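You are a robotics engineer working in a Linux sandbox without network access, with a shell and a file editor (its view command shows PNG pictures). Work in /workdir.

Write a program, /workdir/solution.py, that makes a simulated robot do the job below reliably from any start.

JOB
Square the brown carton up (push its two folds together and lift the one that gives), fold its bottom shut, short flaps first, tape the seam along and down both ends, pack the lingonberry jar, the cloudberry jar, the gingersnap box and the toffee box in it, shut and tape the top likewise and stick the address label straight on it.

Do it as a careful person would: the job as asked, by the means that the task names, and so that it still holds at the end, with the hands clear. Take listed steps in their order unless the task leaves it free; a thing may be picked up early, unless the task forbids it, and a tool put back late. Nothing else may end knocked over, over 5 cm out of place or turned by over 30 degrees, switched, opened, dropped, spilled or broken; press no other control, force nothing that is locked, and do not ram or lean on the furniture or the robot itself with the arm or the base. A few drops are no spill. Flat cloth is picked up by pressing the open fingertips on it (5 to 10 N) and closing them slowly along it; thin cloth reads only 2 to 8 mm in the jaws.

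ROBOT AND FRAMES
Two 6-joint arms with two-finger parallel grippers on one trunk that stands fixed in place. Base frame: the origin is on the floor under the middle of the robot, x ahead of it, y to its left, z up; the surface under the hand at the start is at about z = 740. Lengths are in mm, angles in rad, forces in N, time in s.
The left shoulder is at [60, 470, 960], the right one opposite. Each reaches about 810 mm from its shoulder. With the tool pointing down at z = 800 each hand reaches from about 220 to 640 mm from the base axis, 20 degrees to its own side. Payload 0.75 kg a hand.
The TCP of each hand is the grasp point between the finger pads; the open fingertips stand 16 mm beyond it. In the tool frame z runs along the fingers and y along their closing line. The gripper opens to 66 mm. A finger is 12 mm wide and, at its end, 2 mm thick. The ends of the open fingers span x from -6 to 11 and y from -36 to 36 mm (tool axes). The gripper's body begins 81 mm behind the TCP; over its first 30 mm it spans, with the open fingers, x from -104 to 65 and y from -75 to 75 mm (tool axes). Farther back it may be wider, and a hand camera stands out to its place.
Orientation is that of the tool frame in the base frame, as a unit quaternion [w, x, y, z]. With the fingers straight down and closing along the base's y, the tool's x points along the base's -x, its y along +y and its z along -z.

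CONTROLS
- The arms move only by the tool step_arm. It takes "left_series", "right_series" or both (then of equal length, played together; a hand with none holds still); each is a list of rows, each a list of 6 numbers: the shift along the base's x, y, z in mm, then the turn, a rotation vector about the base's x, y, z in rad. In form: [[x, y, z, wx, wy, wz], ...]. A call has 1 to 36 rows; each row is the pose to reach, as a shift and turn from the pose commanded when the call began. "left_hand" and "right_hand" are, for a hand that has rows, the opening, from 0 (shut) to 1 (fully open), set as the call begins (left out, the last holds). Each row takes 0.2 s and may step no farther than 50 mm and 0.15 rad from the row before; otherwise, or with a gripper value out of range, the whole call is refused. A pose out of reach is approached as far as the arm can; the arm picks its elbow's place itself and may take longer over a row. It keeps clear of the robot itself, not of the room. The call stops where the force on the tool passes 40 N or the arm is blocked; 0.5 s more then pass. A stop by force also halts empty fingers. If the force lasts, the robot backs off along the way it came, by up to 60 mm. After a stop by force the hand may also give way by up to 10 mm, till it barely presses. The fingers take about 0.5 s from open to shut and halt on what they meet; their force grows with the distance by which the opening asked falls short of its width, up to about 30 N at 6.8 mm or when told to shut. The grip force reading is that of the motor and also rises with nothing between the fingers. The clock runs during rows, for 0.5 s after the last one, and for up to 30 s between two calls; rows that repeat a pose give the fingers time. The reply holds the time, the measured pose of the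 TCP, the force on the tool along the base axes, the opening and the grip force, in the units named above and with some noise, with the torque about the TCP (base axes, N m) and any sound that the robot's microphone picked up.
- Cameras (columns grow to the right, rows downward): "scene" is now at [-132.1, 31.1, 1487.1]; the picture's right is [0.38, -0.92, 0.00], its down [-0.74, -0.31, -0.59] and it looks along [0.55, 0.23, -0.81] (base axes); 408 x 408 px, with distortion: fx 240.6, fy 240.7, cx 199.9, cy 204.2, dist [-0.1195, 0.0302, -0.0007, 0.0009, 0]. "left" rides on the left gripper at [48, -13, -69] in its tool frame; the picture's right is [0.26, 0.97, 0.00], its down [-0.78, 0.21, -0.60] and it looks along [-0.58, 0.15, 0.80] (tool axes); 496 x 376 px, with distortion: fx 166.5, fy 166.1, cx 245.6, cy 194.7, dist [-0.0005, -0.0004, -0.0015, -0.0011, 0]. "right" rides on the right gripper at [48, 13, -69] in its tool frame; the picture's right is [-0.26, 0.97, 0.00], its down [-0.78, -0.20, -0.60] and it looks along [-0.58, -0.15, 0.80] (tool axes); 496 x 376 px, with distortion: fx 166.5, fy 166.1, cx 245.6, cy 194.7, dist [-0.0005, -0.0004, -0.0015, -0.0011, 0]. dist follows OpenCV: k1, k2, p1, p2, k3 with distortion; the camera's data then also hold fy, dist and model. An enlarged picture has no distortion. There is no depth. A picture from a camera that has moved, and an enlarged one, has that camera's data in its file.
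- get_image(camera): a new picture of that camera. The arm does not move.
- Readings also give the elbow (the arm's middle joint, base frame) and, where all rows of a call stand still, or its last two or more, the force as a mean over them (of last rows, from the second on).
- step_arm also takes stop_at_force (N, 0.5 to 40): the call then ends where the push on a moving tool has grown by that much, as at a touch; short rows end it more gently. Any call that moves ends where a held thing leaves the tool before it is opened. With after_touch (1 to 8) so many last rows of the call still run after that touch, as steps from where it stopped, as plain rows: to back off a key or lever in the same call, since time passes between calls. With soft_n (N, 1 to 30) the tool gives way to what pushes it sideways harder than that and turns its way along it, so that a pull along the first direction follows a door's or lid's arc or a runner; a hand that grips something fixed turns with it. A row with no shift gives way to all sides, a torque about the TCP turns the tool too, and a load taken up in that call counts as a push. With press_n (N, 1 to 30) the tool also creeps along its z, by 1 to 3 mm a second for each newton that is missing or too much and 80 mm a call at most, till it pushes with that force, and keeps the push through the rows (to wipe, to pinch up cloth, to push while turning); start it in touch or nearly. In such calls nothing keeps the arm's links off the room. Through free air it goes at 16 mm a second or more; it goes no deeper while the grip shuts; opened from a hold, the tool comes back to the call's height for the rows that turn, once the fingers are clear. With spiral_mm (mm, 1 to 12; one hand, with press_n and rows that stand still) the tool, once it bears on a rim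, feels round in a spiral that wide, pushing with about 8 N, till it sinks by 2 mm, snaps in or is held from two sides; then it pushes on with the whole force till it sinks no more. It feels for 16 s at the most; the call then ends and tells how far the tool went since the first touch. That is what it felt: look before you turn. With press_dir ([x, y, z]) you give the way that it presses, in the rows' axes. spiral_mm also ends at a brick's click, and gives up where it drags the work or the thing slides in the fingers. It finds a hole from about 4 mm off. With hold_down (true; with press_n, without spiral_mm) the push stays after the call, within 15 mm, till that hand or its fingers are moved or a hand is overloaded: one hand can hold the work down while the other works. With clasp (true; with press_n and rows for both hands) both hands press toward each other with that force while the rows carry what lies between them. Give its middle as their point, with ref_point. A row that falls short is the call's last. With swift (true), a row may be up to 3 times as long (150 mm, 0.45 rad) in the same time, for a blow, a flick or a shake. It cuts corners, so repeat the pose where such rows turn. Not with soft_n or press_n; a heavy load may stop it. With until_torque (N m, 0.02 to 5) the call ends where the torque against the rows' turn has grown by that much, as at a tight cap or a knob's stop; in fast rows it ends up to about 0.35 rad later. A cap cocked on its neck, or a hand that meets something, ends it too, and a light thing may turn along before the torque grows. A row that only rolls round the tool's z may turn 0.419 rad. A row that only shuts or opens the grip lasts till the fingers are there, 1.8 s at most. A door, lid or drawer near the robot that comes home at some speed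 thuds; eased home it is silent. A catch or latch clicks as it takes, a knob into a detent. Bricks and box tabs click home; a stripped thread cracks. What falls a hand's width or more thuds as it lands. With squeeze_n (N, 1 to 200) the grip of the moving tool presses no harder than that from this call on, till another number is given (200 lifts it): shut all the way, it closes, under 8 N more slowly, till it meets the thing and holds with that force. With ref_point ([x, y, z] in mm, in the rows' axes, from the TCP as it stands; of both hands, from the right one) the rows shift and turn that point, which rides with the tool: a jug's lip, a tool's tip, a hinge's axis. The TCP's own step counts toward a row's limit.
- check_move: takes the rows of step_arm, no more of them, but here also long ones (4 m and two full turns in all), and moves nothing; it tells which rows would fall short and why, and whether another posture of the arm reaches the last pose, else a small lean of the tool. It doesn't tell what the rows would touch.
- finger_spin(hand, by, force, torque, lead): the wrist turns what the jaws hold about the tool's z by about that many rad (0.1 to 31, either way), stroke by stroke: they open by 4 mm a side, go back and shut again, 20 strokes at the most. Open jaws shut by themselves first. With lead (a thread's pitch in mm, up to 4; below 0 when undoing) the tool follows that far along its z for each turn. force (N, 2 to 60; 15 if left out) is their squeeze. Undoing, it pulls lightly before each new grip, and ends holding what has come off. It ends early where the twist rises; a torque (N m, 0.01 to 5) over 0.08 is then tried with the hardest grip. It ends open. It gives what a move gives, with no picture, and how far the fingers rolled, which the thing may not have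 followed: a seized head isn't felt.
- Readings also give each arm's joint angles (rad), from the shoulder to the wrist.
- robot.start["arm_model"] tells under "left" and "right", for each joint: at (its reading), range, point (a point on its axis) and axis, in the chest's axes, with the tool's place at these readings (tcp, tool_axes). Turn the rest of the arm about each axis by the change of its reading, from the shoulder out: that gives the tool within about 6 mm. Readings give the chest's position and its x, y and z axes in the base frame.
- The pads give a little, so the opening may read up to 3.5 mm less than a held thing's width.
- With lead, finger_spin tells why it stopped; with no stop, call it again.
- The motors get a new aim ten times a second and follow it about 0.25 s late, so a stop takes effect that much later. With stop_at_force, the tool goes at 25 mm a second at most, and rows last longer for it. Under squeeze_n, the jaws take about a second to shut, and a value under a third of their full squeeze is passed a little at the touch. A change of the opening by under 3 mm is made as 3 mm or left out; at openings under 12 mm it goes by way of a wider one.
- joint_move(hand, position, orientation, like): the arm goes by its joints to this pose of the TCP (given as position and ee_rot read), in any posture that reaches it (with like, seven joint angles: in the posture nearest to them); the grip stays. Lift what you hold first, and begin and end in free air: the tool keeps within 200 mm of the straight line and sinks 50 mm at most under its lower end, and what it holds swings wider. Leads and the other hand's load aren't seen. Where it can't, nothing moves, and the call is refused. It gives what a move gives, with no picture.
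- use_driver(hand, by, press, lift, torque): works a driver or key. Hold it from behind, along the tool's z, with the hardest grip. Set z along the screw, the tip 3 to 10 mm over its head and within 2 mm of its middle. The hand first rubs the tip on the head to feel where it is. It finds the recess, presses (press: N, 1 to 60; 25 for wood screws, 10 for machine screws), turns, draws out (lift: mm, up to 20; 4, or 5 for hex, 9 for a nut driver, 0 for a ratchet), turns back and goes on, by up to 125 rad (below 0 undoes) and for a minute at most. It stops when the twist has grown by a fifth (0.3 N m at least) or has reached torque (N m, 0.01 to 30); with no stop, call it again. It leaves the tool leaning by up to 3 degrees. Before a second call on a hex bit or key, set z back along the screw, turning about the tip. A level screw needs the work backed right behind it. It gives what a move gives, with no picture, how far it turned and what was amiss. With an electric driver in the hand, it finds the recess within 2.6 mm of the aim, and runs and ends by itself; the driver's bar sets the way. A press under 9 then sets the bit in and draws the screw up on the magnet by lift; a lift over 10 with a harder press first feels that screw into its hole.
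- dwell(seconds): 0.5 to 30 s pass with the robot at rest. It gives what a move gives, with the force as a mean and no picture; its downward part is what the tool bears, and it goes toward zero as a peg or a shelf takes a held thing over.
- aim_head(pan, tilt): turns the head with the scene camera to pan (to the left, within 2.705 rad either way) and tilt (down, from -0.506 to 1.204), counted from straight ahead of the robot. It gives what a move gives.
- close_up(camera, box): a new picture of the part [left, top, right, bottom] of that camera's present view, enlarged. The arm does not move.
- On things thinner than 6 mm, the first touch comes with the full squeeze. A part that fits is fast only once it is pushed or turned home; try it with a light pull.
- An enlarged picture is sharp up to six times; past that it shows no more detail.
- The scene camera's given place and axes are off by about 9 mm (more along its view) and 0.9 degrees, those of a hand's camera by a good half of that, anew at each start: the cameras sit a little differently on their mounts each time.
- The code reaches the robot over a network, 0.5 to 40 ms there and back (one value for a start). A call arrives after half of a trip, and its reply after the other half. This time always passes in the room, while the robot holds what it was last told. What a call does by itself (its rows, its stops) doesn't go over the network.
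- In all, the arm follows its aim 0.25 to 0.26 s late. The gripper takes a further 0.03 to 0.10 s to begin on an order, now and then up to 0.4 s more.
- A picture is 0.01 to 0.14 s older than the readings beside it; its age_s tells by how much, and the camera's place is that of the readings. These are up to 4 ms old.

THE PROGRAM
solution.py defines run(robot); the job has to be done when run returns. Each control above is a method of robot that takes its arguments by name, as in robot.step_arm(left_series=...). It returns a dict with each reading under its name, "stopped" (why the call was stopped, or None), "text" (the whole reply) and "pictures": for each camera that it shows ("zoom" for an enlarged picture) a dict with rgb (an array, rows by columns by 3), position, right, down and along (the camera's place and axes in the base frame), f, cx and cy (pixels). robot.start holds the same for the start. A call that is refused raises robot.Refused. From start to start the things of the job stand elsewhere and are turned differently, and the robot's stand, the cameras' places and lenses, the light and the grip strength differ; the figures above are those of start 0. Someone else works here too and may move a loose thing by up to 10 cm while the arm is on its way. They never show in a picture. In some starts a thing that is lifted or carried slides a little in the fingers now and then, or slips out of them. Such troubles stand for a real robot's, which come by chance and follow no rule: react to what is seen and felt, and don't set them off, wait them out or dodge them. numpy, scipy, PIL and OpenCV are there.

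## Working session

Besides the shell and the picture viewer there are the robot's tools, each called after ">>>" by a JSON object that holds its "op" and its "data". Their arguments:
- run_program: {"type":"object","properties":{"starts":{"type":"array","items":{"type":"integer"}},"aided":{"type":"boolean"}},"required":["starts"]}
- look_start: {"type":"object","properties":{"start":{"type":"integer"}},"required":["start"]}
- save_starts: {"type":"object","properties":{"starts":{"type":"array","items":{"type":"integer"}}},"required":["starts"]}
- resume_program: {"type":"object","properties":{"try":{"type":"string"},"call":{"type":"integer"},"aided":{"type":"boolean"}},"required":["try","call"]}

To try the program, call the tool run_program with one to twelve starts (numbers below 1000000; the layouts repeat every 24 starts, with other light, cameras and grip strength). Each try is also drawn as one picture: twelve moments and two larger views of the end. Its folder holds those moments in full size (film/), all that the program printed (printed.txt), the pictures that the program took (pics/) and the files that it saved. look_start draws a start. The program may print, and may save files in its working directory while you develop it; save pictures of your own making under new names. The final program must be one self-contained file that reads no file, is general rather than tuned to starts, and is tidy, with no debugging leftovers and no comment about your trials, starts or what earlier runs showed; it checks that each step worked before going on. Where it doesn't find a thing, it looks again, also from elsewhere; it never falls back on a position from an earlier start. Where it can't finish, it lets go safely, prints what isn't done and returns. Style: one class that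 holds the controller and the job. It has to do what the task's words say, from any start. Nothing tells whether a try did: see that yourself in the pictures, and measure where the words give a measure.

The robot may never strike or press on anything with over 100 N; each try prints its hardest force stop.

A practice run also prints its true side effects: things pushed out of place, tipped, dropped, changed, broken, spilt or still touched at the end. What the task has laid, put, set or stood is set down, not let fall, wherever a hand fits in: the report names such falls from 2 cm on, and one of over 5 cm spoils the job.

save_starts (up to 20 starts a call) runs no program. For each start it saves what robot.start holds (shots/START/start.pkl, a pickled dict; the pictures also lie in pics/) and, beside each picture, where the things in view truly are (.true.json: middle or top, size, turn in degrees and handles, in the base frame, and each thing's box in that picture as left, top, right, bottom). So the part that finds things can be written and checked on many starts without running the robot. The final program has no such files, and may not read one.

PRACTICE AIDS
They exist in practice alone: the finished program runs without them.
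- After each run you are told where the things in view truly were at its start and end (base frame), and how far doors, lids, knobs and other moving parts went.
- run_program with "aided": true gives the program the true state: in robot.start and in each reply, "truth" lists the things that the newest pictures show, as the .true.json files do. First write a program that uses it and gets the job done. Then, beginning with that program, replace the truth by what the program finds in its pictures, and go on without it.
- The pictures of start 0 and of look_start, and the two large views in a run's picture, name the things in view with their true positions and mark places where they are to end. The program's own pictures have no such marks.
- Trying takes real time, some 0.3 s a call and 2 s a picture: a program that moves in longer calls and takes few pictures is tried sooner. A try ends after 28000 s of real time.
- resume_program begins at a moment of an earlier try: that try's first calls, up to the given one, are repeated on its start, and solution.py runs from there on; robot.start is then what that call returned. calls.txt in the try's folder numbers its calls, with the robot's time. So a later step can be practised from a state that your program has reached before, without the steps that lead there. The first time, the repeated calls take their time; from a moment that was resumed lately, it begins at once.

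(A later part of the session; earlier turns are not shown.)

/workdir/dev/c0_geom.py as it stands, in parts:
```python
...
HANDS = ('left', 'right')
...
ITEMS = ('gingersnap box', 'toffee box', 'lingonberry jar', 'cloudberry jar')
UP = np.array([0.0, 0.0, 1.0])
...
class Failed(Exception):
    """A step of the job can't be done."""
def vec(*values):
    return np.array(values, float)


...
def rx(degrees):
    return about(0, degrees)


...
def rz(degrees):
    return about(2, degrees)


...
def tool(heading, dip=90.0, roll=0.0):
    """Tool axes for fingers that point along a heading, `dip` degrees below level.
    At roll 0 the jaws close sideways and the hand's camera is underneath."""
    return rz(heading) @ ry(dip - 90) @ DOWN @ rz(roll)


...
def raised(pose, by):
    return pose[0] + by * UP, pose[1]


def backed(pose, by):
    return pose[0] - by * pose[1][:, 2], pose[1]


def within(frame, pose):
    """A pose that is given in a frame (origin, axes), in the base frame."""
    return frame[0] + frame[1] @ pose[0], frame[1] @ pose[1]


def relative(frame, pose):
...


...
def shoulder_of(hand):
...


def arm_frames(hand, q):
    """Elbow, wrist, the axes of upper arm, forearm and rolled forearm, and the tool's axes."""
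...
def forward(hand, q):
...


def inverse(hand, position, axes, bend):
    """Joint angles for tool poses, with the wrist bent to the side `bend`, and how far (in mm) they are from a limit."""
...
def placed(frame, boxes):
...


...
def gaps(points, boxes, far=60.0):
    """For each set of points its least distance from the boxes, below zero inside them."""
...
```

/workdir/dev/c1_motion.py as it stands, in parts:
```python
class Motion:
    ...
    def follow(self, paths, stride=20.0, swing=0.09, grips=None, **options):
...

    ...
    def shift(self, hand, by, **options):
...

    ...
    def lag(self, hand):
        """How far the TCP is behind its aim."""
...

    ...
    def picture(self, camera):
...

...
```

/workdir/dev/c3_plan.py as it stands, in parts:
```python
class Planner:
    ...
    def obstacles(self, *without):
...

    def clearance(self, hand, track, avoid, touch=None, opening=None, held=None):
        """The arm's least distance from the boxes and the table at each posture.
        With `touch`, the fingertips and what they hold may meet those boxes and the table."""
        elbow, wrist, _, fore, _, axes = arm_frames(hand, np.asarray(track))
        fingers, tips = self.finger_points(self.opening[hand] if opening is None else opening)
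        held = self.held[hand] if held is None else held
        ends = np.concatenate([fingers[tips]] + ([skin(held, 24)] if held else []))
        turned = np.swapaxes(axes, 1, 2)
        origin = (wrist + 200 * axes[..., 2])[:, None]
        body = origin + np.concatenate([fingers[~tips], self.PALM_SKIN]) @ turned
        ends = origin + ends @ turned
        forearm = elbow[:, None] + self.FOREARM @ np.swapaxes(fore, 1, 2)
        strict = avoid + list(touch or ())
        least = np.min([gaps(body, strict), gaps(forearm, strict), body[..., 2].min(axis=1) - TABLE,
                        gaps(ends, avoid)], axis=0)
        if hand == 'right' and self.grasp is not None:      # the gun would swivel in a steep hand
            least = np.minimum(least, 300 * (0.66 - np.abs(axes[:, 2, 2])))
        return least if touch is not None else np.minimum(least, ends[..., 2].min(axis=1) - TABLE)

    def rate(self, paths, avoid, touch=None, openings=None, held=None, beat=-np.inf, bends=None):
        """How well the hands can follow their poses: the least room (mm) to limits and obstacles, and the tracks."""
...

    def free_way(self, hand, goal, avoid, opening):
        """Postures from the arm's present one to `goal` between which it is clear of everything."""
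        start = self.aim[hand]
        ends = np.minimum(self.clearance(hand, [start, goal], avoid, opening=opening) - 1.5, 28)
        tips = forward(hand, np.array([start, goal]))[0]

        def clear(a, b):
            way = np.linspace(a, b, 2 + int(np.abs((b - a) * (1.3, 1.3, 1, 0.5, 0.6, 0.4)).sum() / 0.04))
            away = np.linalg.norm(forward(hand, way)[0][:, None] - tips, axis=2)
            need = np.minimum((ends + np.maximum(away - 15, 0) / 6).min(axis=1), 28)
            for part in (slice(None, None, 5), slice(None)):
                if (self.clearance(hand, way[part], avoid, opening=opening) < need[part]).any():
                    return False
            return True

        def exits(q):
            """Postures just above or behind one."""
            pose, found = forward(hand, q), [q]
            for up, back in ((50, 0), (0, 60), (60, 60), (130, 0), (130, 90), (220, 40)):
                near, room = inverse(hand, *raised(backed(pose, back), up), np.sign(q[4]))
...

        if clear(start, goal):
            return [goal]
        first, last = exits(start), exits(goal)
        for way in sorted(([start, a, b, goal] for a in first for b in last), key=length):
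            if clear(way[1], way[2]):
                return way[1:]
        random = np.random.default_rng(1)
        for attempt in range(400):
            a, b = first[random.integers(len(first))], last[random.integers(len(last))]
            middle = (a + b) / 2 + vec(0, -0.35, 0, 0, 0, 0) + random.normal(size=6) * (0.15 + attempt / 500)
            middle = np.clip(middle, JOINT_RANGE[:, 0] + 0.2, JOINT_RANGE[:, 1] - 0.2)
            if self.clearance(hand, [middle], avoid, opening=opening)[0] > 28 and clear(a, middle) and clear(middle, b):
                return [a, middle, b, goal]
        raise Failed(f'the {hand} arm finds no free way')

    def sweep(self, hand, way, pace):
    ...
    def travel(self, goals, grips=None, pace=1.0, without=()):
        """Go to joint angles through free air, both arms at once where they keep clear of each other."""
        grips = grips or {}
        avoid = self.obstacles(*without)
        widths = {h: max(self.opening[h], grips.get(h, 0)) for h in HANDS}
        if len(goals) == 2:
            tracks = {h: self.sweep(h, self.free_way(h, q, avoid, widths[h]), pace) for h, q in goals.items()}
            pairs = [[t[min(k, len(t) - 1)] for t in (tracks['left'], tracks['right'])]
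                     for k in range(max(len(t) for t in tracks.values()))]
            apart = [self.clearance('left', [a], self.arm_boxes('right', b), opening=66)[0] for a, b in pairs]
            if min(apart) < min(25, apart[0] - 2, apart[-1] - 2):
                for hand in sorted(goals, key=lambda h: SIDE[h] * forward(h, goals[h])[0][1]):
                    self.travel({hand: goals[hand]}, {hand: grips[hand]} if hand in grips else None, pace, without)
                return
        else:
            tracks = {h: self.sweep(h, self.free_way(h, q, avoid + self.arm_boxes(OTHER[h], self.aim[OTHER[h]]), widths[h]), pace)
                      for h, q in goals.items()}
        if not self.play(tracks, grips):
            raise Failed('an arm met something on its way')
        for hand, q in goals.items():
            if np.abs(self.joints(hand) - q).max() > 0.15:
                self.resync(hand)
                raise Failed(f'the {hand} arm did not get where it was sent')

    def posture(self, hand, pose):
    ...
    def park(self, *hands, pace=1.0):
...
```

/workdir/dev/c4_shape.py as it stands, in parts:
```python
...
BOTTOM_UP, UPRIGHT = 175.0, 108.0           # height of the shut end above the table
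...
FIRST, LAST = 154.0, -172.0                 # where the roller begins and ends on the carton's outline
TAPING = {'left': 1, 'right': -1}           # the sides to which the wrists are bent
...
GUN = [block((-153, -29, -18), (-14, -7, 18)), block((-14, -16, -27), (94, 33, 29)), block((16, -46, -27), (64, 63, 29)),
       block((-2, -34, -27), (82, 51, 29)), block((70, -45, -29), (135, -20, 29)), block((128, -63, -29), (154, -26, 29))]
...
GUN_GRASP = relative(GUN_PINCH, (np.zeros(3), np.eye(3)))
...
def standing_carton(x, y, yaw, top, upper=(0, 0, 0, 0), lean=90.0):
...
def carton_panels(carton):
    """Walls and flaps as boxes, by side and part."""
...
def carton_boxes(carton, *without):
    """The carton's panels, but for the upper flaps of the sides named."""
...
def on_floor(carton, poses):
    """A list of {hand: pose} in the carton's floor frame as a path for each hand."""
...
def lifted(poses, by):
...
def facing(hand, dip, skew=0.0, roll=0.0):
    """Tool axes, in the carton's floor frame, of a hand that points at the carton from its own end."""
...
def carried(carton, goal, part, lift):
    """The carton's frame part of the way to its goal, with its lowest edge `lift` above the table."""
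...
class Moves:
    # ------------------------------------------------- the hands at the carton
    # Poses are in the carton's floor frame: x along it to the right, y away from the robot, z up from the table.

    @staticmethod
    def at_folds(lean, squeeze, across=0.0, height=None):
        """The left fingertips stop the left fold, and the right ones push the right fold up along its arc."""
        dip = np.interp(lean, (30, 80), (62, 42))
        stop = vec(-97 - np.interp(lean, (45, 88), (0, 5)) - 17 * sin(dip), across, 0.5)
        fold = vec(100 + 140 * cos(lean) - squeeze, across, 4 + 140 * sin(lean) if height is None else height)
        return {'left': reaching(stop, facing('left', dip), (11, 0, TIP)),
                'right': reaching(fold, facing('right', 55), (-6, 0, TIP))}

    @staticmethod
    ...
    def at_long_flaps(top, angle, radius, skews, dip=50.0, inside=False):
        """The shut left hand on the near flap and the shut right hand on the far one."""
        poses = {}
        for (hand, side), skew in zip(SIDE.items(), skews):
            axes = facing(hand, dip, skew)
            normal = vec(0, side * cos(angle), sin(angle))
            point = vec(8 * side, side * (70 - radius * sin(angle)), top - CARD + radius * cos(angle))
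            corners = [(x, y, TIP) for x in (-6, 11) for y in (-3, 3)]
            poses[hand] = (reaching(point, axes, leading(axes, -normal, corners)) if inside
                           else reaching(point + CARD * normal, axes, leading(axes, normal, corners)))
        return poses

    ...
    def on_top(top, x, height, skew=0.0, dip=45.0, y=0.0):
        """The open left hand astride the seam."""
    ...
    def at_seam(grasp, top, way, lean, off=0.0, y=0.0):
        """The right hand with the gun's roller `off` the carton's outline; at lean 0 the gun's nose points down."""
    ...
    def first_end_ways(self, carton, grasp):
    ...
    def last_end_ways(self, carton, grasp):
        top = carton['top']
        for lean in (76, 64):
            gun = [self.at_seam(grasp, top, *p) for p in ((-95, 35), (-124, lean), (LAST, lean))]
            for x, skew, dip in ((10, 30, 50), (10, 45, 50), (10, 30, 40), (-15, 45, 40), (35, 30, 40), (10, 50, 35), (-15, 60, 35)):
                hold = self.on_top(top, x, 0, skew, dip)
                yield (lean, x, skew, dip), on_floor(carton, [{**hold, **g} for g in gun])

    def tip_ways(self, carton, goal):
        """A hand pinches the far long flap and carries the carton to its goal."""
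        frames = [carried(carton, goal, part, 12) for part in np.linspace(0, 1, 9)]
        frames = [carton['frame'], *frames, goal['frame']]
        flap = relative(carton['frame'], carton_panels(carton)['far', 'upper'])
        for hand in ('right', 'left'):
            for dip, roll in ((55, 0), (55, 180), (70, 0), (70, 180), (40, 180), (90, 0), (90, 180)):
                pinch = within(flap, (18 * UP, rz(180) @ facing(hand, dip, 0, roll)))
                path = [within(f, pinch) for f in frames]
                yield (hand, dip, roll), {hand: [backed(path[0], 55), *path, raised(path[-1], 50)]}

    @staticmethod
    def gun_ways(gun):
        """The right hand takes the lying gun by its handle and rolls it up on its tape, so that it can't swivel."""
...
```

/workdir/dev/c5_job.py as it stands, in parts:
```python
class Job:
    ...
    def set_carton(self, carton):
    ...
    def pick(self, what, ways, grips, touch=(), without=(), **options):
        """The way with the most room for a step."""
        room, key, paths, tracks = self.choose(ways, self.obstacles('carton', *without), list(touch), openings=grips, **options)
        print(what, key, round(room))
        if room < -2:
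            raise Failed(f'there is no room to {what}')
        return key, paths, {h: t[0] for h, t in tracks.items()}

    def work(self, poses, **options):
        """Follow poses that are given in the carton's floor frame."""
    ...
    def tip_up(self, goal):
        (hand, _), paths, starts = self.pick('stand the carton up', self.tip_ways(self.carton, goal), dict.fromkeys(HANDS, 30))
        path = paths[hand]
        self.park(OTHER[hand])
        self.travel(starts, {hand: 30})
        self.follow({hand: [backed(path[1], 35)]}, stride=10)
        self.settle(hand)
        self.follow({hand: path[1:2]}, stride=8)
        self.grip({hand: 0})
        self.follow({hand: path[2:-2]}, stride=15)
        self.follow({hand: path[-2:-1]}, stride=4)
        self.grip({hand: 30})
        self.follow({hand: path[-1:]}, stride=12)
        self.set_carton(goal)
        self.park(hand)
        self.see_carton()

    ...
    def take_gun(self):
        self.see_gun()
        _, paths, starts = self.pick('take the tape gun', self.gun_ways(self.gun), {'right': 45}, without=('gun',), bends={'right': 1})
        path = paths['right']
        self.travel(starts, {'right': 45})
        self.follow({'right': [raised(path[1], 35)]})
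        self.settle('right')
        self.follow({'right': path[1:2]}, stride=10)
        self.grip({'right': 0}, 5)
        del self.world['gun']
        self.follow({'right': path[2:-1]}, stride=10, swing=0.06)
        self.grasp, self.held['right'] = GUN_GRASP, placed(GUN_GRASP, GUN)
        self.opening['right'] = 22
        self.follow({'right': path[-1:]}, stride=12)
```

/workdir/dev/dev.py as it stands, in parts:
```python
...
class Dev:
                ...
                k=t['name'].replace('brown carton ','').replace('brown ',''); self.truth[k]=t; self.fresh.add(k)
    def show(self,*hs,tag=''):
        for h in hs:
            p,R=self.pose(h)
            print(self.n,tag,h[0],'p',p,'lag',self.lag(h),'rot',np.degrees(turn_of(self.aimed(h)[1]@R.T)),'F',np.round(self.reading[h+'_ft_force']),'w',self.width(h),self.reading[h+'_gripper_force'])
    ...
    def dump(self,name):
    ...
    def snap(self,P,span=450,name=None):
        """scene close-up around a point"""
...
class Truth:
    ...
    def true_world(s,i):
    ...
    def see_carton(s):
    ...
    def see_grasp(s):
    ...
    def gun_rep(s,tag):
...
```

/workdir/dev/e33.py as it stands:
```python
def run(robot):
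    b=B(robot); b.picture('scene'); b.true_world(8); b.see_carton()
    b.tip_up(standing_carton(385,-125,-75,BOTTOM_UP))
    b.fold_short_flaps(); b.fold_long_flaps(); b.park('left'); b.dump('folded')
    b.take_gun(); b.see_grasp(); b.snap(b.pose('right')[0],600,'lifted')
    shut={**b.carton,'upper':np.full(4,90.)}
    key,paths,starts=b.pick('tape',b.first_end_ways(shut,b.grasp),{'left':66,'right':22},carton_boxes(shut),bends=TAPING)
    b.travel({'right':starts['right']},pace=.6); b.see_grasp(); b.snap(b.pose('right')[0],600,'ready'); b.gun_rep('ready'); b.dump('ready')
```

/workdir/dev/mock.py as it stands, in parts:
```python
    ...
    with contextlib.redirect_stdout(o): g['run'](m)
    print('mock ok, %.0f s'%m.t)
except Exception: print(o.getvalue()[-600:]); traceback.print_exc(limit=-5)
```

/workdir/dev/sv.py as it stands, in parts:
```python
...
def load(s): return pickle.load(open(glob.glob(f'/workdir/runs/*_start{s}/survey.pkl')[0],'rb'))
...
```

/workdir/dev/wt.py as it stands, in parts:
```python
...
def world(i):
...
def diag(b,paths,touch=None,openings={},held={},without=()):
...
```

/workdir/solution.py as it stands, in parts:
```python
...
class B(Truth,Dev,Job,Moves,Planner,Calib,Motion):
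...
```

```bash
cd /workdir/dev; python3 - <<'E'
s=open('c4_shape.py').read()
i=s.index("    def tip_ways"); j=s.index("    @staticmethod\n    def gun_ways")
s=s[:i]+'''    def tip_ways(self, carton, goal):
        """A hand pinches a flap and carries the carton to its goal."""
        frames = [carried(carton, goal, part, 12) for part in np.linspace(0, 1, 9)]
        frames = [carton['frame'], *frames, goal['frame']]
        panels = carton_panels(carton)
        pinches = [('far', 0, rz(180) @ facing('right', dip)) for dip in (70, 55)]
        pinches += [('right', across, rz(-90) @ rx(-90) @ tool(90, dip)) for dip, across in ((48, -13), (35, 5), (25, 25))]
        for k, (side, across, axes) in enumerate(pinches):
            pinch = within(relative(carton['frame'], panels[side, 'upper']), (vec(across, 0, 18), axes))
            path = [within(f, pinch) for f in frames]
            yield k, {'right': [backed(path[0], 46), *path, raised(path[-1], 50)]}

'''+s[j:]
open('c4_shape.py','w').write(s)
s=open('c5_job.py').read()
s=s.replace("""        (hand, _), paths, starts = self.pick('stand the carton up', self.tip_ways(self.carton, goal), dict.fromkeys(HANDS, 30))
        path = paths[hand]
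""","""        _, paths, starts = self.pick('stand the carton up', self.tip_ways(self.carton, goal), dict.fromkeys(HANDS, 30))
        (hand, path), = paths.items()
""").replace("        self.follow({hand: [backed(path[1], 35)]}, stride=10)\n","")
open('c5_job.py','w').write(s)
s=open('e33.py').read()
s=s.replace("    b.tip_up(standing_carton(385,-125,-75,BOTTOM_UP))\n","    b.tip_up(standing_carton(300,-135,-82,BOTTOM_UP))\n    b.tip_up(standing_carton(385,-125,-75,BOTTOM_UP))\n")
open('e33.py','w').write(s)
s=open('c5_job.py').read().replace("room < -2:","room < -6:"); open('c5_job.py','w').write(s)
E
python3 mk.py e33.py sq24.pkl && sed -i "s/print('mock ok, %.0f s'%m.t)/print(o.getvalue()[-900:] if len(sys.argv)>2 else '','mock ok, %.0f s'%m.t)/" mock.py && python3 mock.py 8 v
```

```text
stand the carton up 2 2
Traceback (most recent call last):
  File "/workdir/dev/mock.py", line 47, in <module>
    with contextlib.redirect_stdout(o): g['run'](m)
                                        ~~~~~~~~^^^
  File "/workdir/solution.py", line 1204, in run
    b.tip_up(standing_carton(300,-135,-82,BOTTOM_UP))
    ~~~~~~~~^^^^^^^^^^^^^^^^^^^^^^^^^^^^^^^^^^^^^^^^^
  File "/workdir/solution.py", line 1016, in tip_up
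    self.travel(starts, {hand: 30})
    ~~~~~~~~~~~^^^^^^^^^^^^^^^^^^^^
  File "/workdir/solution.py", line 722, in travel
    tracks = {h: self.sweep(h, self.free_way(h, q, avoid + self.arm_boxes(OTHER[h], self.aim[OTHER[h]]), widths[h]), pace)
                               ~~~~~~~~~~~~~^^^^^^^^^^^^^^^^^^^^^^^^^^^^^^^^^^^^^^^^^^^^^^^^^^^^^^^^^^^^^^^^^^^^^^^
  File "/workdir/solution.py", line 694, in free_way
    raise Failed(f'the {hand} arm finds no free way')
<run_path>.Failed: the right arm finds no free way
```

```bash
cd /workdir/dev; cat > t3.py <<'E'
def run(robot):
    b=B(robot); b.picture('scene'); b.true_world(8); b.see_carton()
    _, paths, starts = b.pick('x', b.tip_ways(b.carton, standing_carton(300,-135,-82,BOTTOM_UP)), dict.fromkeys(HANDS, 30))
    b.park('left')
    for nm,q0 in(('start',b.aim['right']),('goal',starts['right'])):
        print(nm,np.degrees(q0)); pose=forward('right',q0)
        for up,back in((0,0),(50,0),(0,60),(60,60),(130,0),(130,90),(220,40)):
            q,room=inverse('right',*raised(backed(pose,back),up),1)
            print(up,back,round(room),np.degrees(q),{n:round(b.clearance('right',[q],bx,opening=66)[0]) for n,bx in [('body',b.BODY),('c',b.world['carton'])]})
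E
python3 mk.py t3.py sq24.pkl && sed -i 's/\[-900:\]/[-2500:]/' mock.py && python3 mock.py 8 v
```

```text
x 2 2
start [   5.2    7.5  117.5   41.3   60.2 -109.6]
0 0 143 [   5.2    7.5  117.5   41.3   60.2 -109.6] {'body': 60, 'c': 36}
50 0 144 [   5.2    2.7  112.9   38.3   67.5 -102.9] {'body': 60, 'c': 60}
0 60 136 [  -0.5    2.7  113.    37.4   70.5 -107.3] {'body': 60, 'c': 60}
60 60 112 [  -0.5   -1.2  105.6   35.6   79.7 -100.4] {'body': 60, 'c': 60}
130 0 112 [  5.2  -2.  102.5  35.6  79.6 -93.4] {'body': 60, 'c': 60}
130 90 70 [ -3.3  -2.7  89.1  35.   96.  -92.3] {'body': 60, 'c': 60}
220 40 56 [  1.4  -1.5  78.3  35.8 101.2 -82.8] {'body': 60, 'c': 60}
goal [ 68.4   1.9 154.6 -89.   36.5 148.9]
0 0 52 [ 68.4   1.9 154.6 -89.   36.5 148.9] {'body': 5, 'c': 19}
50 0 58 [ 68.4 -11.2 152.2 -69.3  39.5 124.1] {'body': 38, 'c': 3}
0 60 50 [ 80.2 -12.7 155.4 -64.7  45.5 130.6] {'body': 9, 'c': 37}
60 60 65 [ 80.2 -25.1 149.6 -51.8  55.2 110.5] {'body': 9, 'c': 58}
130 0 80 [ 68.4 -25.3 144.  -49.9  51.   96.9] {'body': 49, 'c': 60}
130 90 99 [ 86.8 -35.2 136.8 -43.2  75.3  96.5] {'body': 50, 'c': 60}
220 40 123 [ 76.1 -34.7 126.3 -40.6  75.6  81.4] {'body': 60, 'c': 60}
 mock ok, 5 s
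```

```bash
cd /workdir/dev; python3 - <<'E'
s=open('c3_plan.py').read()
s=s.replace('''    def free_way(self, hand, goal, avoid, opening):
        """Postures from the arm's present one to `goal` between which it is clear of everything."""
        start = self.aim[hand]
        ends = np.minimum(self.clearance(hand, [start, goal], avoid, opening=opening) - 1.5, 28)
''','''    def free_way(self, hand, goal, avoid, opening):
        """Postures from the arm's present one to `goal` between which it is clear of everything."""
        for margin, tries in ((28, 0), (16, 0), (20, 150), (8, 400)):
            way = self.search_way(hand, goal, avoid, opening, margin, tries)
            if way is not None:
                return way
        raise Failed(f'the {hand} arm finds no free way')

    def search_way(self, hand, goal, avoid, opening, margin, tries):
        start = self.aim[hand]
        ends = np.minimum(self.clearance(hand, [start, goal], avoid, opening=opening) - 1.5, margin)
''')
s=s.replace("need = np.minimum((ends + np.maximum(away - 15, 0) / 6).min(axis=1), 28)","need = np.minimum((ends + np.maximum(away - 15, 0) * margin / 200).min(axis=1), margin)")
s=s.replace("for attempt in range(400):","for attempt in range(tries):")
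s=s.replace("opening=opening)[0] > 28 and","opening=opening)[0] > margin and")
s=s.replace('''                return [a, middle, b, goal]
        raise Failed(f'the {hand} arm finds no free way')
''','''                return [a, middle, b, goal]
        return None
''')
s=s.replace("widths = {h: max(self.opening[h], grips.get(h, 0)) for h in HANDS}","widths = {**self.opening, **grips}")
open('c3_plan.py','w').write(s)
E
python3 mk.py e33.py sq24.pkl && python3 mock.py 8 v
```

```text
stand the carton up 2 2
stand the carton up 0 37
fold the short flaps 0 40
fold the long flaps (12, 0) 13
saved folded at call 89
take the tape gun (12, -1) 20
101  grasp: roller [179.5  32.5  -4. ] turn [0. 0. 0.] q [-40.  17. 111.  49.  88. 131.] w 0.0
tape (-72, 0, 45) 22
106  grasp: roller [179.5  32.5  -4. ] turn [0. 0. 0.] q [ -4.  26. 147. -19. -85.  75.] w 0.0
108 ready aim [139.5  -0.  140.2] read [140.4   4.9 150.7] true [140.4   4.9 150.7] phi -73 side -2 | cart [0. 0.] -75 0 [57. 57.]
saved ready at call 108
 mock ok, 129 s
```

```bash
cd /workdir/dev; sed -i "s/without=('gun',), bends={'right': 1})/without=('gun',), bends={'right': 1}, enough=5)/" c5_job.py; python3 mk.py e33.py sq24.pkl && python3 mock.py 8 v | grep "tape gun"
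```

```text
take the tape gun (12, -1) 20
```

>>> {"op": "resume_program", "data": {"try": "024_start8", "call": 47, "aided": true}}

```text
start 8: the program ran to its end; ended at 209 s after 57 calls; force stops 0; side effects: parcel gun is still touched; picture: runs/049_start8/film.png
truly, at the start (base frame, mm): brown carton middle [442.0, -133.0, 742.0], turned -89.0 degrees; lingonberry jar middle [321.0, 153.0, 781.0], turned 87.0 degrees; brown carton inside top [398.0, -134.0, 813.0], turned -89.0 degrees; cloudberry jar middle [327.0, 263.0, 781.0], turned 87.0 degrees; gingersnap box middle [408.0, 148.0, 768.0], turned 87.0 degrees; toffee box middle [414.0, 258.0, 765.0], turned 87.0 degrees; address label middle [518.0, 76.0, 815.0], turned -84.0 degrees; preserve board middle [366.0, 206.0, 744.0], turned 87.0 degrees; label feeder middle [544.0, 79.0, 777.0], turned -84.0 degrees; brown carton left bottom flap middle [360.0, -105.0, 748.0], turned to 0.0 degrees (shut 90.0, open 0.0); brown carton front bottom flap middle [356.0, -135.0, 742.0], turned to 0.0 degrees (shut 90.0, open 0.0); brown carton back bottom flap middle [359.0, -275.0, 751.0], turned to 0.0 degrees (shut 90.0, open 0.0); brown carton left wall middle [442.0, -103.0, 748.0], turned to 2.0 degrees (shut 90.0, open 0.0); brown carton back wall middle [445.0, -273.0, 751.0], turned to 178.0 degrees (shut 90.0, open 0.0); brown carton left top flap middle [524.0, -102.0, 748.0], turned to 0.0 degrees (shut 90.0, open 0.0); brown carton front top flap middle [529.0, -132.0, 742.0], turned to 0.0 degrees (shut 90.0, open 0.0)
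truly, at the end (base frame, mm): brown carton middle [308.0, -146.0, 861.0], turned -81.0 degrees; lingonberry jar middle [321.0, 153.0, 781.0], turned 87.0 degrees; cloudberry jar middle [327.0, 263.0, 781.0], turned 87.0 degrees; gingersnap box middle [408.0, 148.0, 768.0], turned 87.0 degrees; toffee box middle [414.0, 258.0, 765.0], turned 87.0 degrees; address label middle [518.0, 76.0, 815.0], turned -84.0 degrees; blue tape gun middle [419.0, -413.0, 869.0], turned 98.0 degrees; brown carton right top flap middle [394.0, -235.0, 779.0], turned to -0.0 degrees (shut 90.0, open 0.0); brown carton right bottom flap middle [388.0, -200.0, 906.0], turned to 94.0 degrees (shut 90.0, open 0.0); brown carton front bottom flap middle [333.0, -142.0, 937.0], turned to 45.6 degrees (shut 90.0, open 0.0); brown carton back bottom flap middle [423.0, -127.0, 936.0], turned to 49.0 degrees (shut 90.0, open 0.0); brown carton back wall middle [449.0, -123.0, 861.0], turned to 89.3 degrees (shut 90.0, open 0.0); brown carton front top flap middle [308.0, -146.0, 775.0], turned to 0.1 degrees (shut 90.0, open 0.0); brown carton back top flap middle [448.0, -123.0, 775.0], turned to 2.0 degrees (shut 90.0, open 0.0); brown carton left bottom flap middle [369.0, -69.0, 906.0], turned to 92.9 degrees (shut 90.0, open 0.0); parcel leaflet middle [754.0, -229.0, 873.0], turned -105.0 degrees
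truly, parts that move: brown carton left bottom flap turns from 90 (shut) to 0 (open) degrees: 0 at the start, 0 to 156.1 on the way, 92.9 at the end; brown carton front bottom flap turns from 90 (shut) to 0 (open) degrees: 0 at the start, 0 to 81.9 on the way, 45.6 at the end; brown carton back bottom flap turns from 90 (shut) to 0 (open) degrees: 0 at the start, -1.7 to 86.8 on the way, 49 at the end; brown carton left wall turns from 90 (shut) to 0 (open) degrees: 2 at the start, 2 to 135 on the way, 90.7 at the end; brown carton back wall turns from 90 (shut) to 0 (open) degrees: 178 at the start, 45 to 178 on the way, 89.3 at the end; brown carton left top flap turns from 90 (shut) to 0 (open) degrees: 0 at the start, 0 to 0 on the way, 0 at the end; brown carton front top flap turns from 90 (shut) to 0 (open) degrees: 0 at the start, 0 to 2.1 on the way, 0.1 at the end; brown carton back top flap turns from 90 (shut) to 0 (open) degrees: 0 at the start, -0.2 to 2.2 on the way, 2 at the end
49 78s carton [ 390. -168.] -88 tilt 0 lean 86.4 [0. 0. 0. 0.]
stand the carton up 2 2
62 108s carton [ 298.7 -137. ] -83 tilt 90 lean 86.9 [0.1 0.2 0.  0. ]
stand the carton up 0 38
75 128s carton [ 381.7 -128. ] -76 tilt 90 lean 86.3 [0.1 0.2 0.2 0. ]
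fold the short flaps 0 40
82 150s carton [ 381.  -130.1] -75 tilt 90 lean 87.7 [ 0.1 94.3  0.2 93.2]
fold the long flaps (12, 0) 13
88 167s carton [ 378.7 -133.9] -81 tilt 90 lean 90.7 [45.6 94.  49.  92.9]
saved folded at call 89
take the tape gun (12, -1) 20
98  grasp: roller [179.3  39.1  -6.2] turn [-0.  -0.5  1.2] q [-40.  20. 112.  49.  88. 132.] w 21.6
tape (-72, 0, 45) 21
102  grasp: roller [189.6  31.9  -9.3] turn [-0.  -1.5  0.3] q [ -4.  26. 155. -14. -91.  71.] w 21.6
104 ready aim [132.2  -3.1 130.1] read [131.7  -1.6 131.3] true [131.7  -1.6 131.3] phi -71 side -1 | cart [0. 0.] -81 90 [45.6 49. ]
saved ready at call 104
```

```bash
cd /workdir/runs/049_start8; ls; cat ../../dev/mont.py; python3 -c "
import pickle;print(pickle.load(open('ready.pkl','rb'))['truth']['parcel leaflet'])"; cp ready.pkl ../../dev/ready49.pkl; cp folded.pkl ../../dev/folded49.pkl; tail -3 calls.txt | cut -c1-150; python3 -c "
import cv2,glob,numpy as np
cv2.imwrite('/workdir/pics/m.png',np.hstack([cv2.imread(f) for f in sorted(glob.glob('s[0-9]*.png'))]))"
```

```text
calls.txt
film
film.png
folded.pkl
pics
printed.txt
ready.pkl
s099_lifted.png
s103_ready.png
solution.py
import sys,glob
from PIL import Image, ImageDraw
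# usage: mont.py run cols size ids...
run=sorted(glob.glob('/workdir/runs/*'))[-1] if sys.argv[1]=='L' else glob.glob('/workdir/runs/%s_*'%sys.argv[1].zfill(3))[0] if '/' not in sys.argv[1] else sys.argv[1]
cols=int(sys.argv[2]); size=int(sys.argv[3])
fs=[]
for a in sys.argv[4:]:
    if a=='all': fs+=[f for f in sorted(glob.glob(run+'/pics/*.png')) if '/000_' not in f]
    elif a=='film': fs+=sorted(glob.glob(run+'/film/*.png'))
    elif '-' in a and '*' not in a:
        lo,hi=map(int,a.split('-')); fs+=[f for f in sorted(glob.glob(run+'/pics/*.png')) if lo<=int(f.split('/')[-1].split('_')[0])<=hi]
    elif a.isdigit(): fs+=sorted(glob.glob(run+'/pics/%03d_*.png'%int(a)))
    else: fs+=sorted(glob.glob(run+'/'+a))
ims=[Image.open(f).convert('RGB') for f in fs]
ims=[i.resize((size,int(i.height*size/i.width)),Image.LANCZOS) for i in ims]
rows=(len(ims)+cols-1)//cols
hs=[max(i.height for i in ims[r*cols:(r+1)*cols]) for r in range(rows)]
W=Image.new('RGB',(size*min(cols,len(ims)),sum(hs)))
for k,(i,f) in enumerate(zip(ims,fs)):
    ImageDraw.Draw(i).text((3,3),f.split('/')[-1][:-4],fill=(0,255,0))
    W.paste(i,(size*(k%cols),sum(hs[:k//cols])))
W.save('/workdir/pics/m.png'); print(W.size,len(ims))
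{'name': 'parcel leaflet', 'centre': [754.0, -229.0, 873.0], 'size': [420.0, 193.0, 265.0], 'yaw': -105.0, 'tilt': 0, 'foot_top_z': [740.0, 1005.0]}
102 208.6 s get_image
103 208.6 s close_up
104 208.6 s get_image
```

View /workdir/pics/m.png

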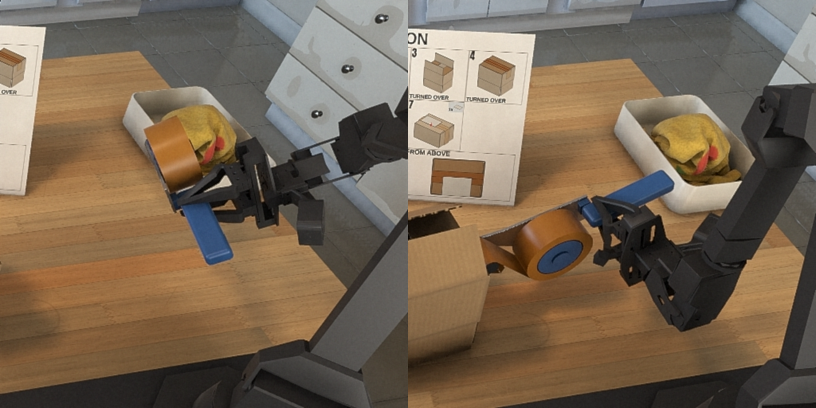

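```bash
cd /workdir/dev; python3 - <<'E'
s=open('c4_shape.py').read()
s=s.replace("point = vec(8 * side, side * (70","point = vec(side * np.interp(angle, (45, 80), (0, 8)), side * (70")
open('c4_shape.py','w').write(s)
E
cat > e34.py <<'E'
def run(robot):
    b=B(robot); b.see_carton(); top=b.carton['top']
    b.shift('right',rz(-81)@vec(25,0,0)); b.gun_rep('free')
    shut={**b.carton,'upper':np.full(4,90.)}; G={'left':66,'right':22}
    (lean,skew,dip),paths,starts=b.pick('tape',b.first_end_ways(shut,b.grasp),G,carton_boxes(shut),bends=TAPING)
    hold=lambda x,z,skew,dip:b.on_top(top,x,z,skew,dip)
    def hold_down(x,skew,dip):
        pose=on_floor(b.carton,[hold(x,60,skew,dip)])['left'][0]
        b.travel({'left':b.posture('left',pose)},{'left':66}); b.work([hold(x,20,skew,dip)]); b.work([hold(x,-16,skew,dip)],stride=6); print('  left lag',b.lag('left'))
    hold_down(-12,skew,dip); b.see_carton(); b.see_grasp()
    S=lambda way,lean,off=0:b.at_seam(b.grasp,top,way,lean,off)
    b.work([S(FIRST,lean,20),S(FIRST,lean,10)],stride=8); b.gun_rep('near')
    b.pressing=b.PRESS
    b.work([S(FIRST,lean)],stride=1.5,rest=2); b.gun_rep('anchor'); b.snap(within(b.carton['floor'],(vec(100,0,top-30),np.eye(3)))[0],400,'anchor')
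    b.work([S(124,lean)],stride=6); b.gun_rep('wall')
    b.work([S(w,np.interp(w,(95,124),(-20,lean))) for w in np.linspace(121,110,4)],stride=6); b.gun_rep('corner')
    b.work([S(w,np.interp(w,(95,124),(-20,lean))) for w in np.linspace(107,95,5)],stride=6); b.gun_rep('top')
    b.work([S(25,0)],stride=8); b.gun_rep('mid'); b.snap(within(b.carton['floor'],(vec(50,0,top),np.eye(3)))[0],400,'mid'); b.dump('mid')
    b.work([hold(-12,25,skew,dip),hold(-150,90,skew,dip)],stride=15); b.park('left')
    b.work([S(-30,15)],stride=8); b.gun_rep('on'); b.work([S(-90,35)],stride=8); b.gun_rep('edge')
    (lean,x,skew,dip),paths,starts=b.pick('tape',b.last_end_ways(shut,b.grasp),G,carton_boxes(shut),bends=TAPING)
    b.set_carton(shut); hold_down(x,skew,dip); b.gun_rep('held'); b.dump('held')
    b.work([S(w,np.interp(w,(-124,-95),(lean,35))) for w in np.linspace(-95,-124,9)],stride=6); b.gun_rep('corner')
    b.work([S(LAST,lean)],stride=6); b.gun_rep('down'); b.snap(within(b.carton['floor'],(vec(-50,0,top),np.eye(3)))[0],500,'down')
    b.work([S(LAST,lean,12)],stride=2); b.pressing=0; b.gun_rep('off')
    b.work([hold(x,25,skew,dip),hold(x-60,110,skew,dip)],stride=15); b.park('left')
    b.work([S(LAST,lean,20),lifted(S(LAST,lean,20),120)],stride=10); b.gun_rep('up')
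    b.work([lifted(S(60,10),70)]); b.gun_rep('end'); b.snap(within(b.carton['floor'],(vec(0,0,top),np.eye(3)))[0],350,'end'); b.dump('end')
    W=lambda *p:within(b.carton['floor'],(vec(*p),np.eye(3)))[0]
    b.travel({'left':b.posture('left',(W(-210,0,215),b.carton['floor'][1]@tool(0,50,180)))}); cv2.imwrite('s999.png',b.picture('left')['rgb'][...,::-1])
E
python3 mk.py e34.py ready49.pkl && python3 mock.py 8 | tail -12
cat > sn.sh <<'E'
#!/bin/bash
# sn.sh [run]: montage of the snaps of the last run
python3 /workdir/dev/mont.py ${1:-L} ${2:-4} ${3:-400} 's[0-9]*.png'
E
chmod +x sn.sh
```

```text
 mock ok, 80 sMOCK unreachable left [ 151.8  488.7 1222.5]
MOCK unreachable left [ 146.   483.2 1252.2]
MOCK unreachable left [ 170.9  477.1 1285.9]
MOCK unreachable left [ 188.3  466.9 1321.1]
MOCK unreachable left [ 203.8  453.6 1355.9]
MOCK unreachable left [ 217.   437.8 1389.9]
MOCK unreachable left [ 227.3  419.9 1423.1]
MOCK unreachable left [ 234.6  400.3 1455.2]
```

```bash
cd /workdir/dev; sed -i 's/W(-210,0,215),b.carton\[.floor.\]\[1\]@tool(0,50,180)/W(-190,0,190),b.carton["floor"][1]@tool(0,50,0)/' e34.py; python3 mk.py e34.py ready49.pkl && python3 mock.py 8 | tail -12
```

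```text
 mock ok, 79 sMOCK unreachable left [ 151.8  488.7 1222.5]
MOCK unreachable left [ 146.   483.2 1252.2]
MOCK unreachable left [ 170.9  477.1 1285.9]
MOCK unreachable left [ 188.3  466.9 1321.1]
MOCK unreachable left [ 203.8  453.6 1355.9]
MOCK unreachable left [ 217.   437.8 1389.9]
MOCK unreachable left [ 227.3  419.9 1423.1]
MOCK unreachable left [ 234.6  400.3 1455.2]
```

```bash
cd /workdir/dev; python3 - <<'E'
s=open('dev.py').read()
s=s.replace("    def show(self,*hs,tag=''):","""    def free_way(self,hand,goal,*a):
        t=time.time(); w=super().free_way(hand,goal,*a)
        if getattr(self,'verbose',0) or time.time()-t>3: print('   way',hand,'%.1fs'%(time.time()-t),*[np.degrees(q).round().astype(int) for q in [self.aim[hand]]+w])
        return w
    def show(self,*hs,tag=''):""")
open('dev.py','w').write(s)
E
sed -i 's/b=B(robot); b.see_carton(); top/b=B(robot); b.verbose=1; b.see_carton(); top/' e34.py; python3 mk.py e34.py ready49.pkl && sed -i 's/\[-2500:\]/[-6500:]/' mock.py && python3 mock.py 8 v 2>&1 | grep -v "MOCK\|aim"
```

```text
tape (-72, 0, 45) 23
   way left 0.0s [-12 -21 106   0  96 -12] [ 57  40  54  23  47 -34]
  left lag [ 1.3  0.8 -4.8]
112  grasp: roller [179.5  32.5  -4. ] turn [0. 0. 0.] q [-12.  26. 153. -21. -91.  72.] w 65.9
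saved mid at call 127
   way left 0.0s [ 49  13  92  35  41 -52] [-12 -21 106   0  96 -12]
tape (64, 35, 30, 40) -4
   way left 1.2s [-12 -21 106   0  96 -12] [-12 -67 106   0  96 -12] [ 57 -17  36  -3  47  -1] [ 66  48  41 -17  43  23] [ 66  48  41 -17  43  23]
  left lag [ 1.2  0.8 -5.9]
saved held at call 138
   way left 0.0s [ 65  31  62 -17  39  22] [-12 -21 106   0  96 -12]
saved end at call 152
   way left 0.0s [-12 -21 106   0  96 -12] [ 47  15 105  42  32 -65]
 mock ok, 79 s
```

```bash
cd /workdir/dev; python3 - <<'E'
s=open('c3_plan.py').read()
s=s.replace('''                        gaps(ends, avoid)], axis=0)
''','''                        gaps(ends, avoid), np.einsum('ij,ij->i', wrist - shoulder_of(hand), ahead) - 70], axis=0)
''').replace("        elbow, wrist, _, fore, _, axes = arm_frames(hand, np.asarray(track))\n","        elbow, wrist, upper, fore, _, axes = arm_frames(hand, np.asarray(track))\n        ahead = np.cross(upper[..., 1], UP)\n")
open('c3_plan.py','w').write(s)
E
cat > p4.py <<'E'
from wt import *
b=world(8); gun={'held': {'right': placed(GUN_GRASP, GUN)}, 'openings': {'left': 66, 'right': 22}}
for l in((378,-134,-81),(385,-125,-75)):
    c=standing_carton(*l,BOTTOM_UP,(90,)*4)
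    for key,p in b.last_end_ways(c,GUN_GRASP):
        if key[0]==64: print(l,key,diag(b,p,carton_boxes(c),without=('gun',),**gun))
E
python3 p4.py
```

```text
(378, -134, -81) (64, 10, 30, 50) l+ room 21@0/7 q[ 65  49  46 -12  47  19] touch 31@0 | r+ room 22@6/7 q[ 82  58  51 -96  74  46] touch 60@0 | arms -19@0
(378, -134, -81) (64, 10, 45, 50) l+ room 8@0/7 q[ 68  54  36 -24  57  39] touch 31@0 | r+ room 22@6/7 q[ 82  58  51 -96  74  46] touch 60@0 | arms -18@2
(378, -134, -81) (64, 10, 30, 40) l+ room 53@0/7 q[ 66  43  62 -25  28  32] touch 15@0 | r+ room 22@6/7 q[ 82  58  51 -96  74  46] touch 60@0 | arms -19@1
(378, -134, -81) (64, -15, 45, 40) l+ room 60@0/7 q[ 69  41  65 -44  37  60] touch 15@0 | r+ room 22@6/7 q[ 82  58  51 -96  74  46] touch 60@0 | arms -24@2
(378, -134, -81) (64, 35, 30, 40) l+ room 29@0/7 q[ 67  49  50 -22  34  29] touch 15@0 | r+ room 22@6/7 q[ 82  58  51 -96  74  46] touch 60@0 | arms -15@3
(378, -134, -81) (64, 10, 50, 35) l+ room 39@0/7 q[ 72  48  56 -52  43  70] touch 6@0 | r+ room 22@6/7 q[ 82  58  51 -96  74  46] touch 60@0 | arms -23@0
(378, -134, -81) (64, -15, 60, 35) l+ room 42@0/7 q[ 74  47  57 -56  51  80] touch 8@0 | r+ room 22@6/7 q[ 82  58  51 -96  74  46] touch 60@0 | arms -22@0
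(385, -125, -75) (64, 10, 30, 50) l+ room 22@0/7 q[ 65  49  46 -17  48  28] touch 31@0 | r+ room 34@6/7 q[ 83  53  60 -99  70  51] touch 60@0 | arms -23@1
(385, -125, -75) (64, 10, 45, 50) l+ room 6@0/7 q[ 68  55  34 -27  61  45] touch 31@0 | r+ room 34@6/7 q[ 83  53  60 -99  70  51] touch 60@0 | arms -17@0
(385, -125, -75) (64, 10, 30, 40) l+ room 53@0/7 q[ 66  43  62 -33  31  43] touch 15@0 | r+ room 34@6/7 q[ 83  53  60 -99  70  51] touch 60@0 | arms -18@0
(385, -125, -75) (64, -15, 45, 40) l+ room 56@0/7 q[ 70  42  64 -47  42  66] touch 15@0 | r+ room 34@6/7 q[ 83  53  60 -99  70  51] touch 60@0 | arms -23@0
(385, -125, -75) (64, 35, 30, 40) l+ room 28@0/7 q[ 67  49  50 -29  36  38] touch 15@0 | r+ room 34@6/7 q[ 83  53  60 -99  70  51] touch 60@0 | arms -18@0
(385, -125, -75) (64, 10, 50, 35) l+ room 33@0/7 q[ 72  49  53 -53  48  73] touch 6@0 | r+ room 34@6/7 q[ 83  53  60 -99  70  51] touch 60@0 | arms -23@0
(385, -125, -75) (64, -15, 60, 35) l+ room 34@0/7 q[ 74  49  53 -56  57  82] touch 8@0 | r+ room 34@6/7 q[ 83  53  60 -99  70  51] touch 60@0 | arms -21@0
```

```bash
cd /workdir/dev; sed -i 's/for p in ((-95, 35), (-124, lean), (LAST, lean))\]/for p in ((-90, lean), (-124, lean), (LAST, lean))]/; s/for lean in (76, 64):/for lean in (80, 72, 64):/' c4_shape.py; sed -i 's/if key\[0\]==64: print/if l[0]==378 and key[1:] in((10,30,50),(10,30,40),(35,30,40),(10,50,35)): print/' p4.py; python3 p4.py
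```

```text
(378, -134, -81) (80, 10, 30, 50) l+ room 21@0/4 q[ 65  49  46 -12  47  19] touch 31@0 | r+ room -11@3/4 q[ 82  71  34 -94  74  26] touch 60@0 | arms -4@0
(378, -134, -81) (80, 10, 30, 40) l+ room 53@0/4 q[ 66  43  62 -25  28  32] touch 15@0 | r+ room -11@3/4 q[ 82  71  34 -94  74  26] touch 60@0 | arms -4@0
(378, -134, -81) (80, 35, 30, 40) l+ room 29@0/4 q[ 67  49  50 -22  34  29] touch 15@0 | r+ room -11@3/4 q[ 82  71  34 -94  74  26] touch 60@0 | arms -7@0
(378, -134, -81) (80, 10, 50, 35) l+ room 39@0/4 q[ 72  48  56 -52  43  70] touch 6@0 | r+ room -11@3/4 q[ 82  71  34 -94  74  26] touch 60@0 | arms -6@0
(378, -134, -81) (72, 10, 30, 50) l+ room 21@0/4 q[ 65  49  46 -12  47  19] touch 31@0 | r+ room 6@3/4 q[ 82  64  43 -95  74  36] touch 60@0 | arms -5@0
(378, -134, -81) (72, 10, 30, 40) l+ room 53@0/4 q[ 66  43  62 -25  28  32] touch 15@0 | r+ room 6@3/4 q[ 82  64  43 -95  74  36] touch 60@0 | arms -8@0
(378, -134, -81) (72, 35, 30, 40) l+ room 29@0/4 q[ 67  49  50 -22  34  29] touch 15@0 | r+ room 6@3/4 q[ 82  64  43 -95  74  36] touch 60@0 | arms -9@0
(378, -134, -81) (72, 10, 50, 35) l+ room 39@0/4 q[ 72  48  56 -52  43  70] touch 6@0 | r+ room 6@3/4 q[ 82  64  43 -95  74  36] touch 60@0 | arms -8@0
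(378, -134, -81) (64, 10, 30, 50) l+ room 21@0/4 q[ 65  49  46 -12  47  19] touch 31@0 | r+ room 22@3/4 q[ 82  58  51 -96  74  46] touch 60@0 | arms -14@0
(378, -134, -81) (64, 10, 30, 40) l+ room 53@0/4 q[ 66  43  62 -25  28  32] touch 15@0 | r+ room 22@3/4 q[ 82  58  51 -96  74  46] touch 60@0 | arms -11@1
(378, -134, -81) (64, 35, 30, 40) l+ room 29@0/4 q[ 67  49  50 -22  34  29] touch 15@0 | r+ room 22@3/4 q[ 82  58  51 -96  74  46] touch 60@0 | arms -15@0
(378, -134, -81) (64, 10, 50, 35) l+ room 39@0/4 q[ 72  48  56 -52  43  70] touch 6@0 | r+ room 22@3/4 q[ 82  58  51 -96  74  46] touch 60@0 | arms -13@0
```

```bash
cd /workdir/dev; cat > p4.py <<'E'
from wt import *
b=world(8); gun={'held': {'right': placed(GUN_GRASP, GUN)}, 'openings': {'left': 66, 'right': 22}}
for top,l in((175,(378,-134,-81)),(108,(400,-170,-75))):
  c=standing_carton(*l,top,(90,)*4)
  for w0 in(-90,-126):
    for lean in(72,64):
      res=[]
      for x in(-50,-25,10,35):
        for skew in(-15,0,15,30,45):
          for dip in(40,50,60):
            hold=b.on_top(top,x,0,skew,dip); p=on_floor(c,[{**hold,**b.at_seam(GUN_GRASP,top,w,lean)} for w in(w0,-127,LAST)])
            pl={'left':p['left']}; r=b.rate(pl,b.obstacles('gun',*(ITEMS if top==108 else ())),carton_boxes(c),openings={'left':66})[0]
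            if r>5:
                d=diag(b,p,carton_boxes(c),without=('gun',),**gun); a=int(d.split('arms ')[1].split('@')[0]); res.append((min(a,round(r)),a,x,skew,dip))
      print(top,w0,lean,d.split('|')[1][:14],sorted(res)[::-1][:6])
E
python3 p4.py
```

```text
175 -90 72  r+ room 6@4/5 [(-3, -3, 10, 45, 40), (-4, -4, 10, 45, 50), (-5, -5, 10, 30, 50), (-5, -5, 10, 15, 50), (-5, -5, -25, 30, 60), (-5, -5, -25, 15, 60)]
175 -90 64  r+ room 22@4/ [(-11, -11, 10, 30, 40), (-12, -12, -25, 30, 60), (-12, -12, -25, 0, 60), (-13, -13, -25, 30, 40), (-14, -14, 10, 30, 50), (-14, -14, -25, 15, 60)]
175 -126 72  r+ room 6@3/4 [(9, 9, 10, 45, 40), (7, 7, -25, 30, 60), (7, 7, -25, 0, 60), (6, 6, 35, 45, 40), (5, 5, -25, 15, 60), (4, 4, -25, 45, 60)]
175 -126 64  r+ room 22@3/ [(-2, -2, 10, 45, 40), (-3, -3, -25, 15, 60), (-4, -4, -25, 30, 60), (-5, -5, 10, 30, 50), (-5, -5, 10, 15, 50), (-5, -5, -25, 0, 60)]
108 -90 72  r+ room 22@4/ [(-4, -4, 10, 30, 40), (-12, -12, -25, 30, 40), (-14, -14, -25, 30, 50), (-15, -15, -25, 0, 50), (-15, -15, -50, 15, 60), (-15, -15, -50, 0, 60)]
108 -90 64  r+ room 35@4/ [(-14, -14, 10, 30, 40), (-15, -15, -25, 30, 50), (-16, -16, -25, 30, 40), (-19, -19, -25, 0, 50), (-19, -19, -50, 0, 60), (-19, -19, -50, 0, 50)]
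108 -126 72  r+ room 22@3/ [(3, 3, -25, 0, 50), (1, 1, 10, 30, 40), (1, 1, -25, 30, 50), (-1, -1, -25, 15, 50), (-1, -1, -25, -15, 50), (-5, -5, -25, 30, 40)]
108 -126 64  r+ room 35@3/ [(-5, -5, 10, 30, 40), (-8, -8, -25, 30, 50), (-9, -9, -25, 30, 40), (-10, -10, -50, 30, 60), (-12, -12, -25, 0, 50), (-14, -14, -25, 45, 40)]
```

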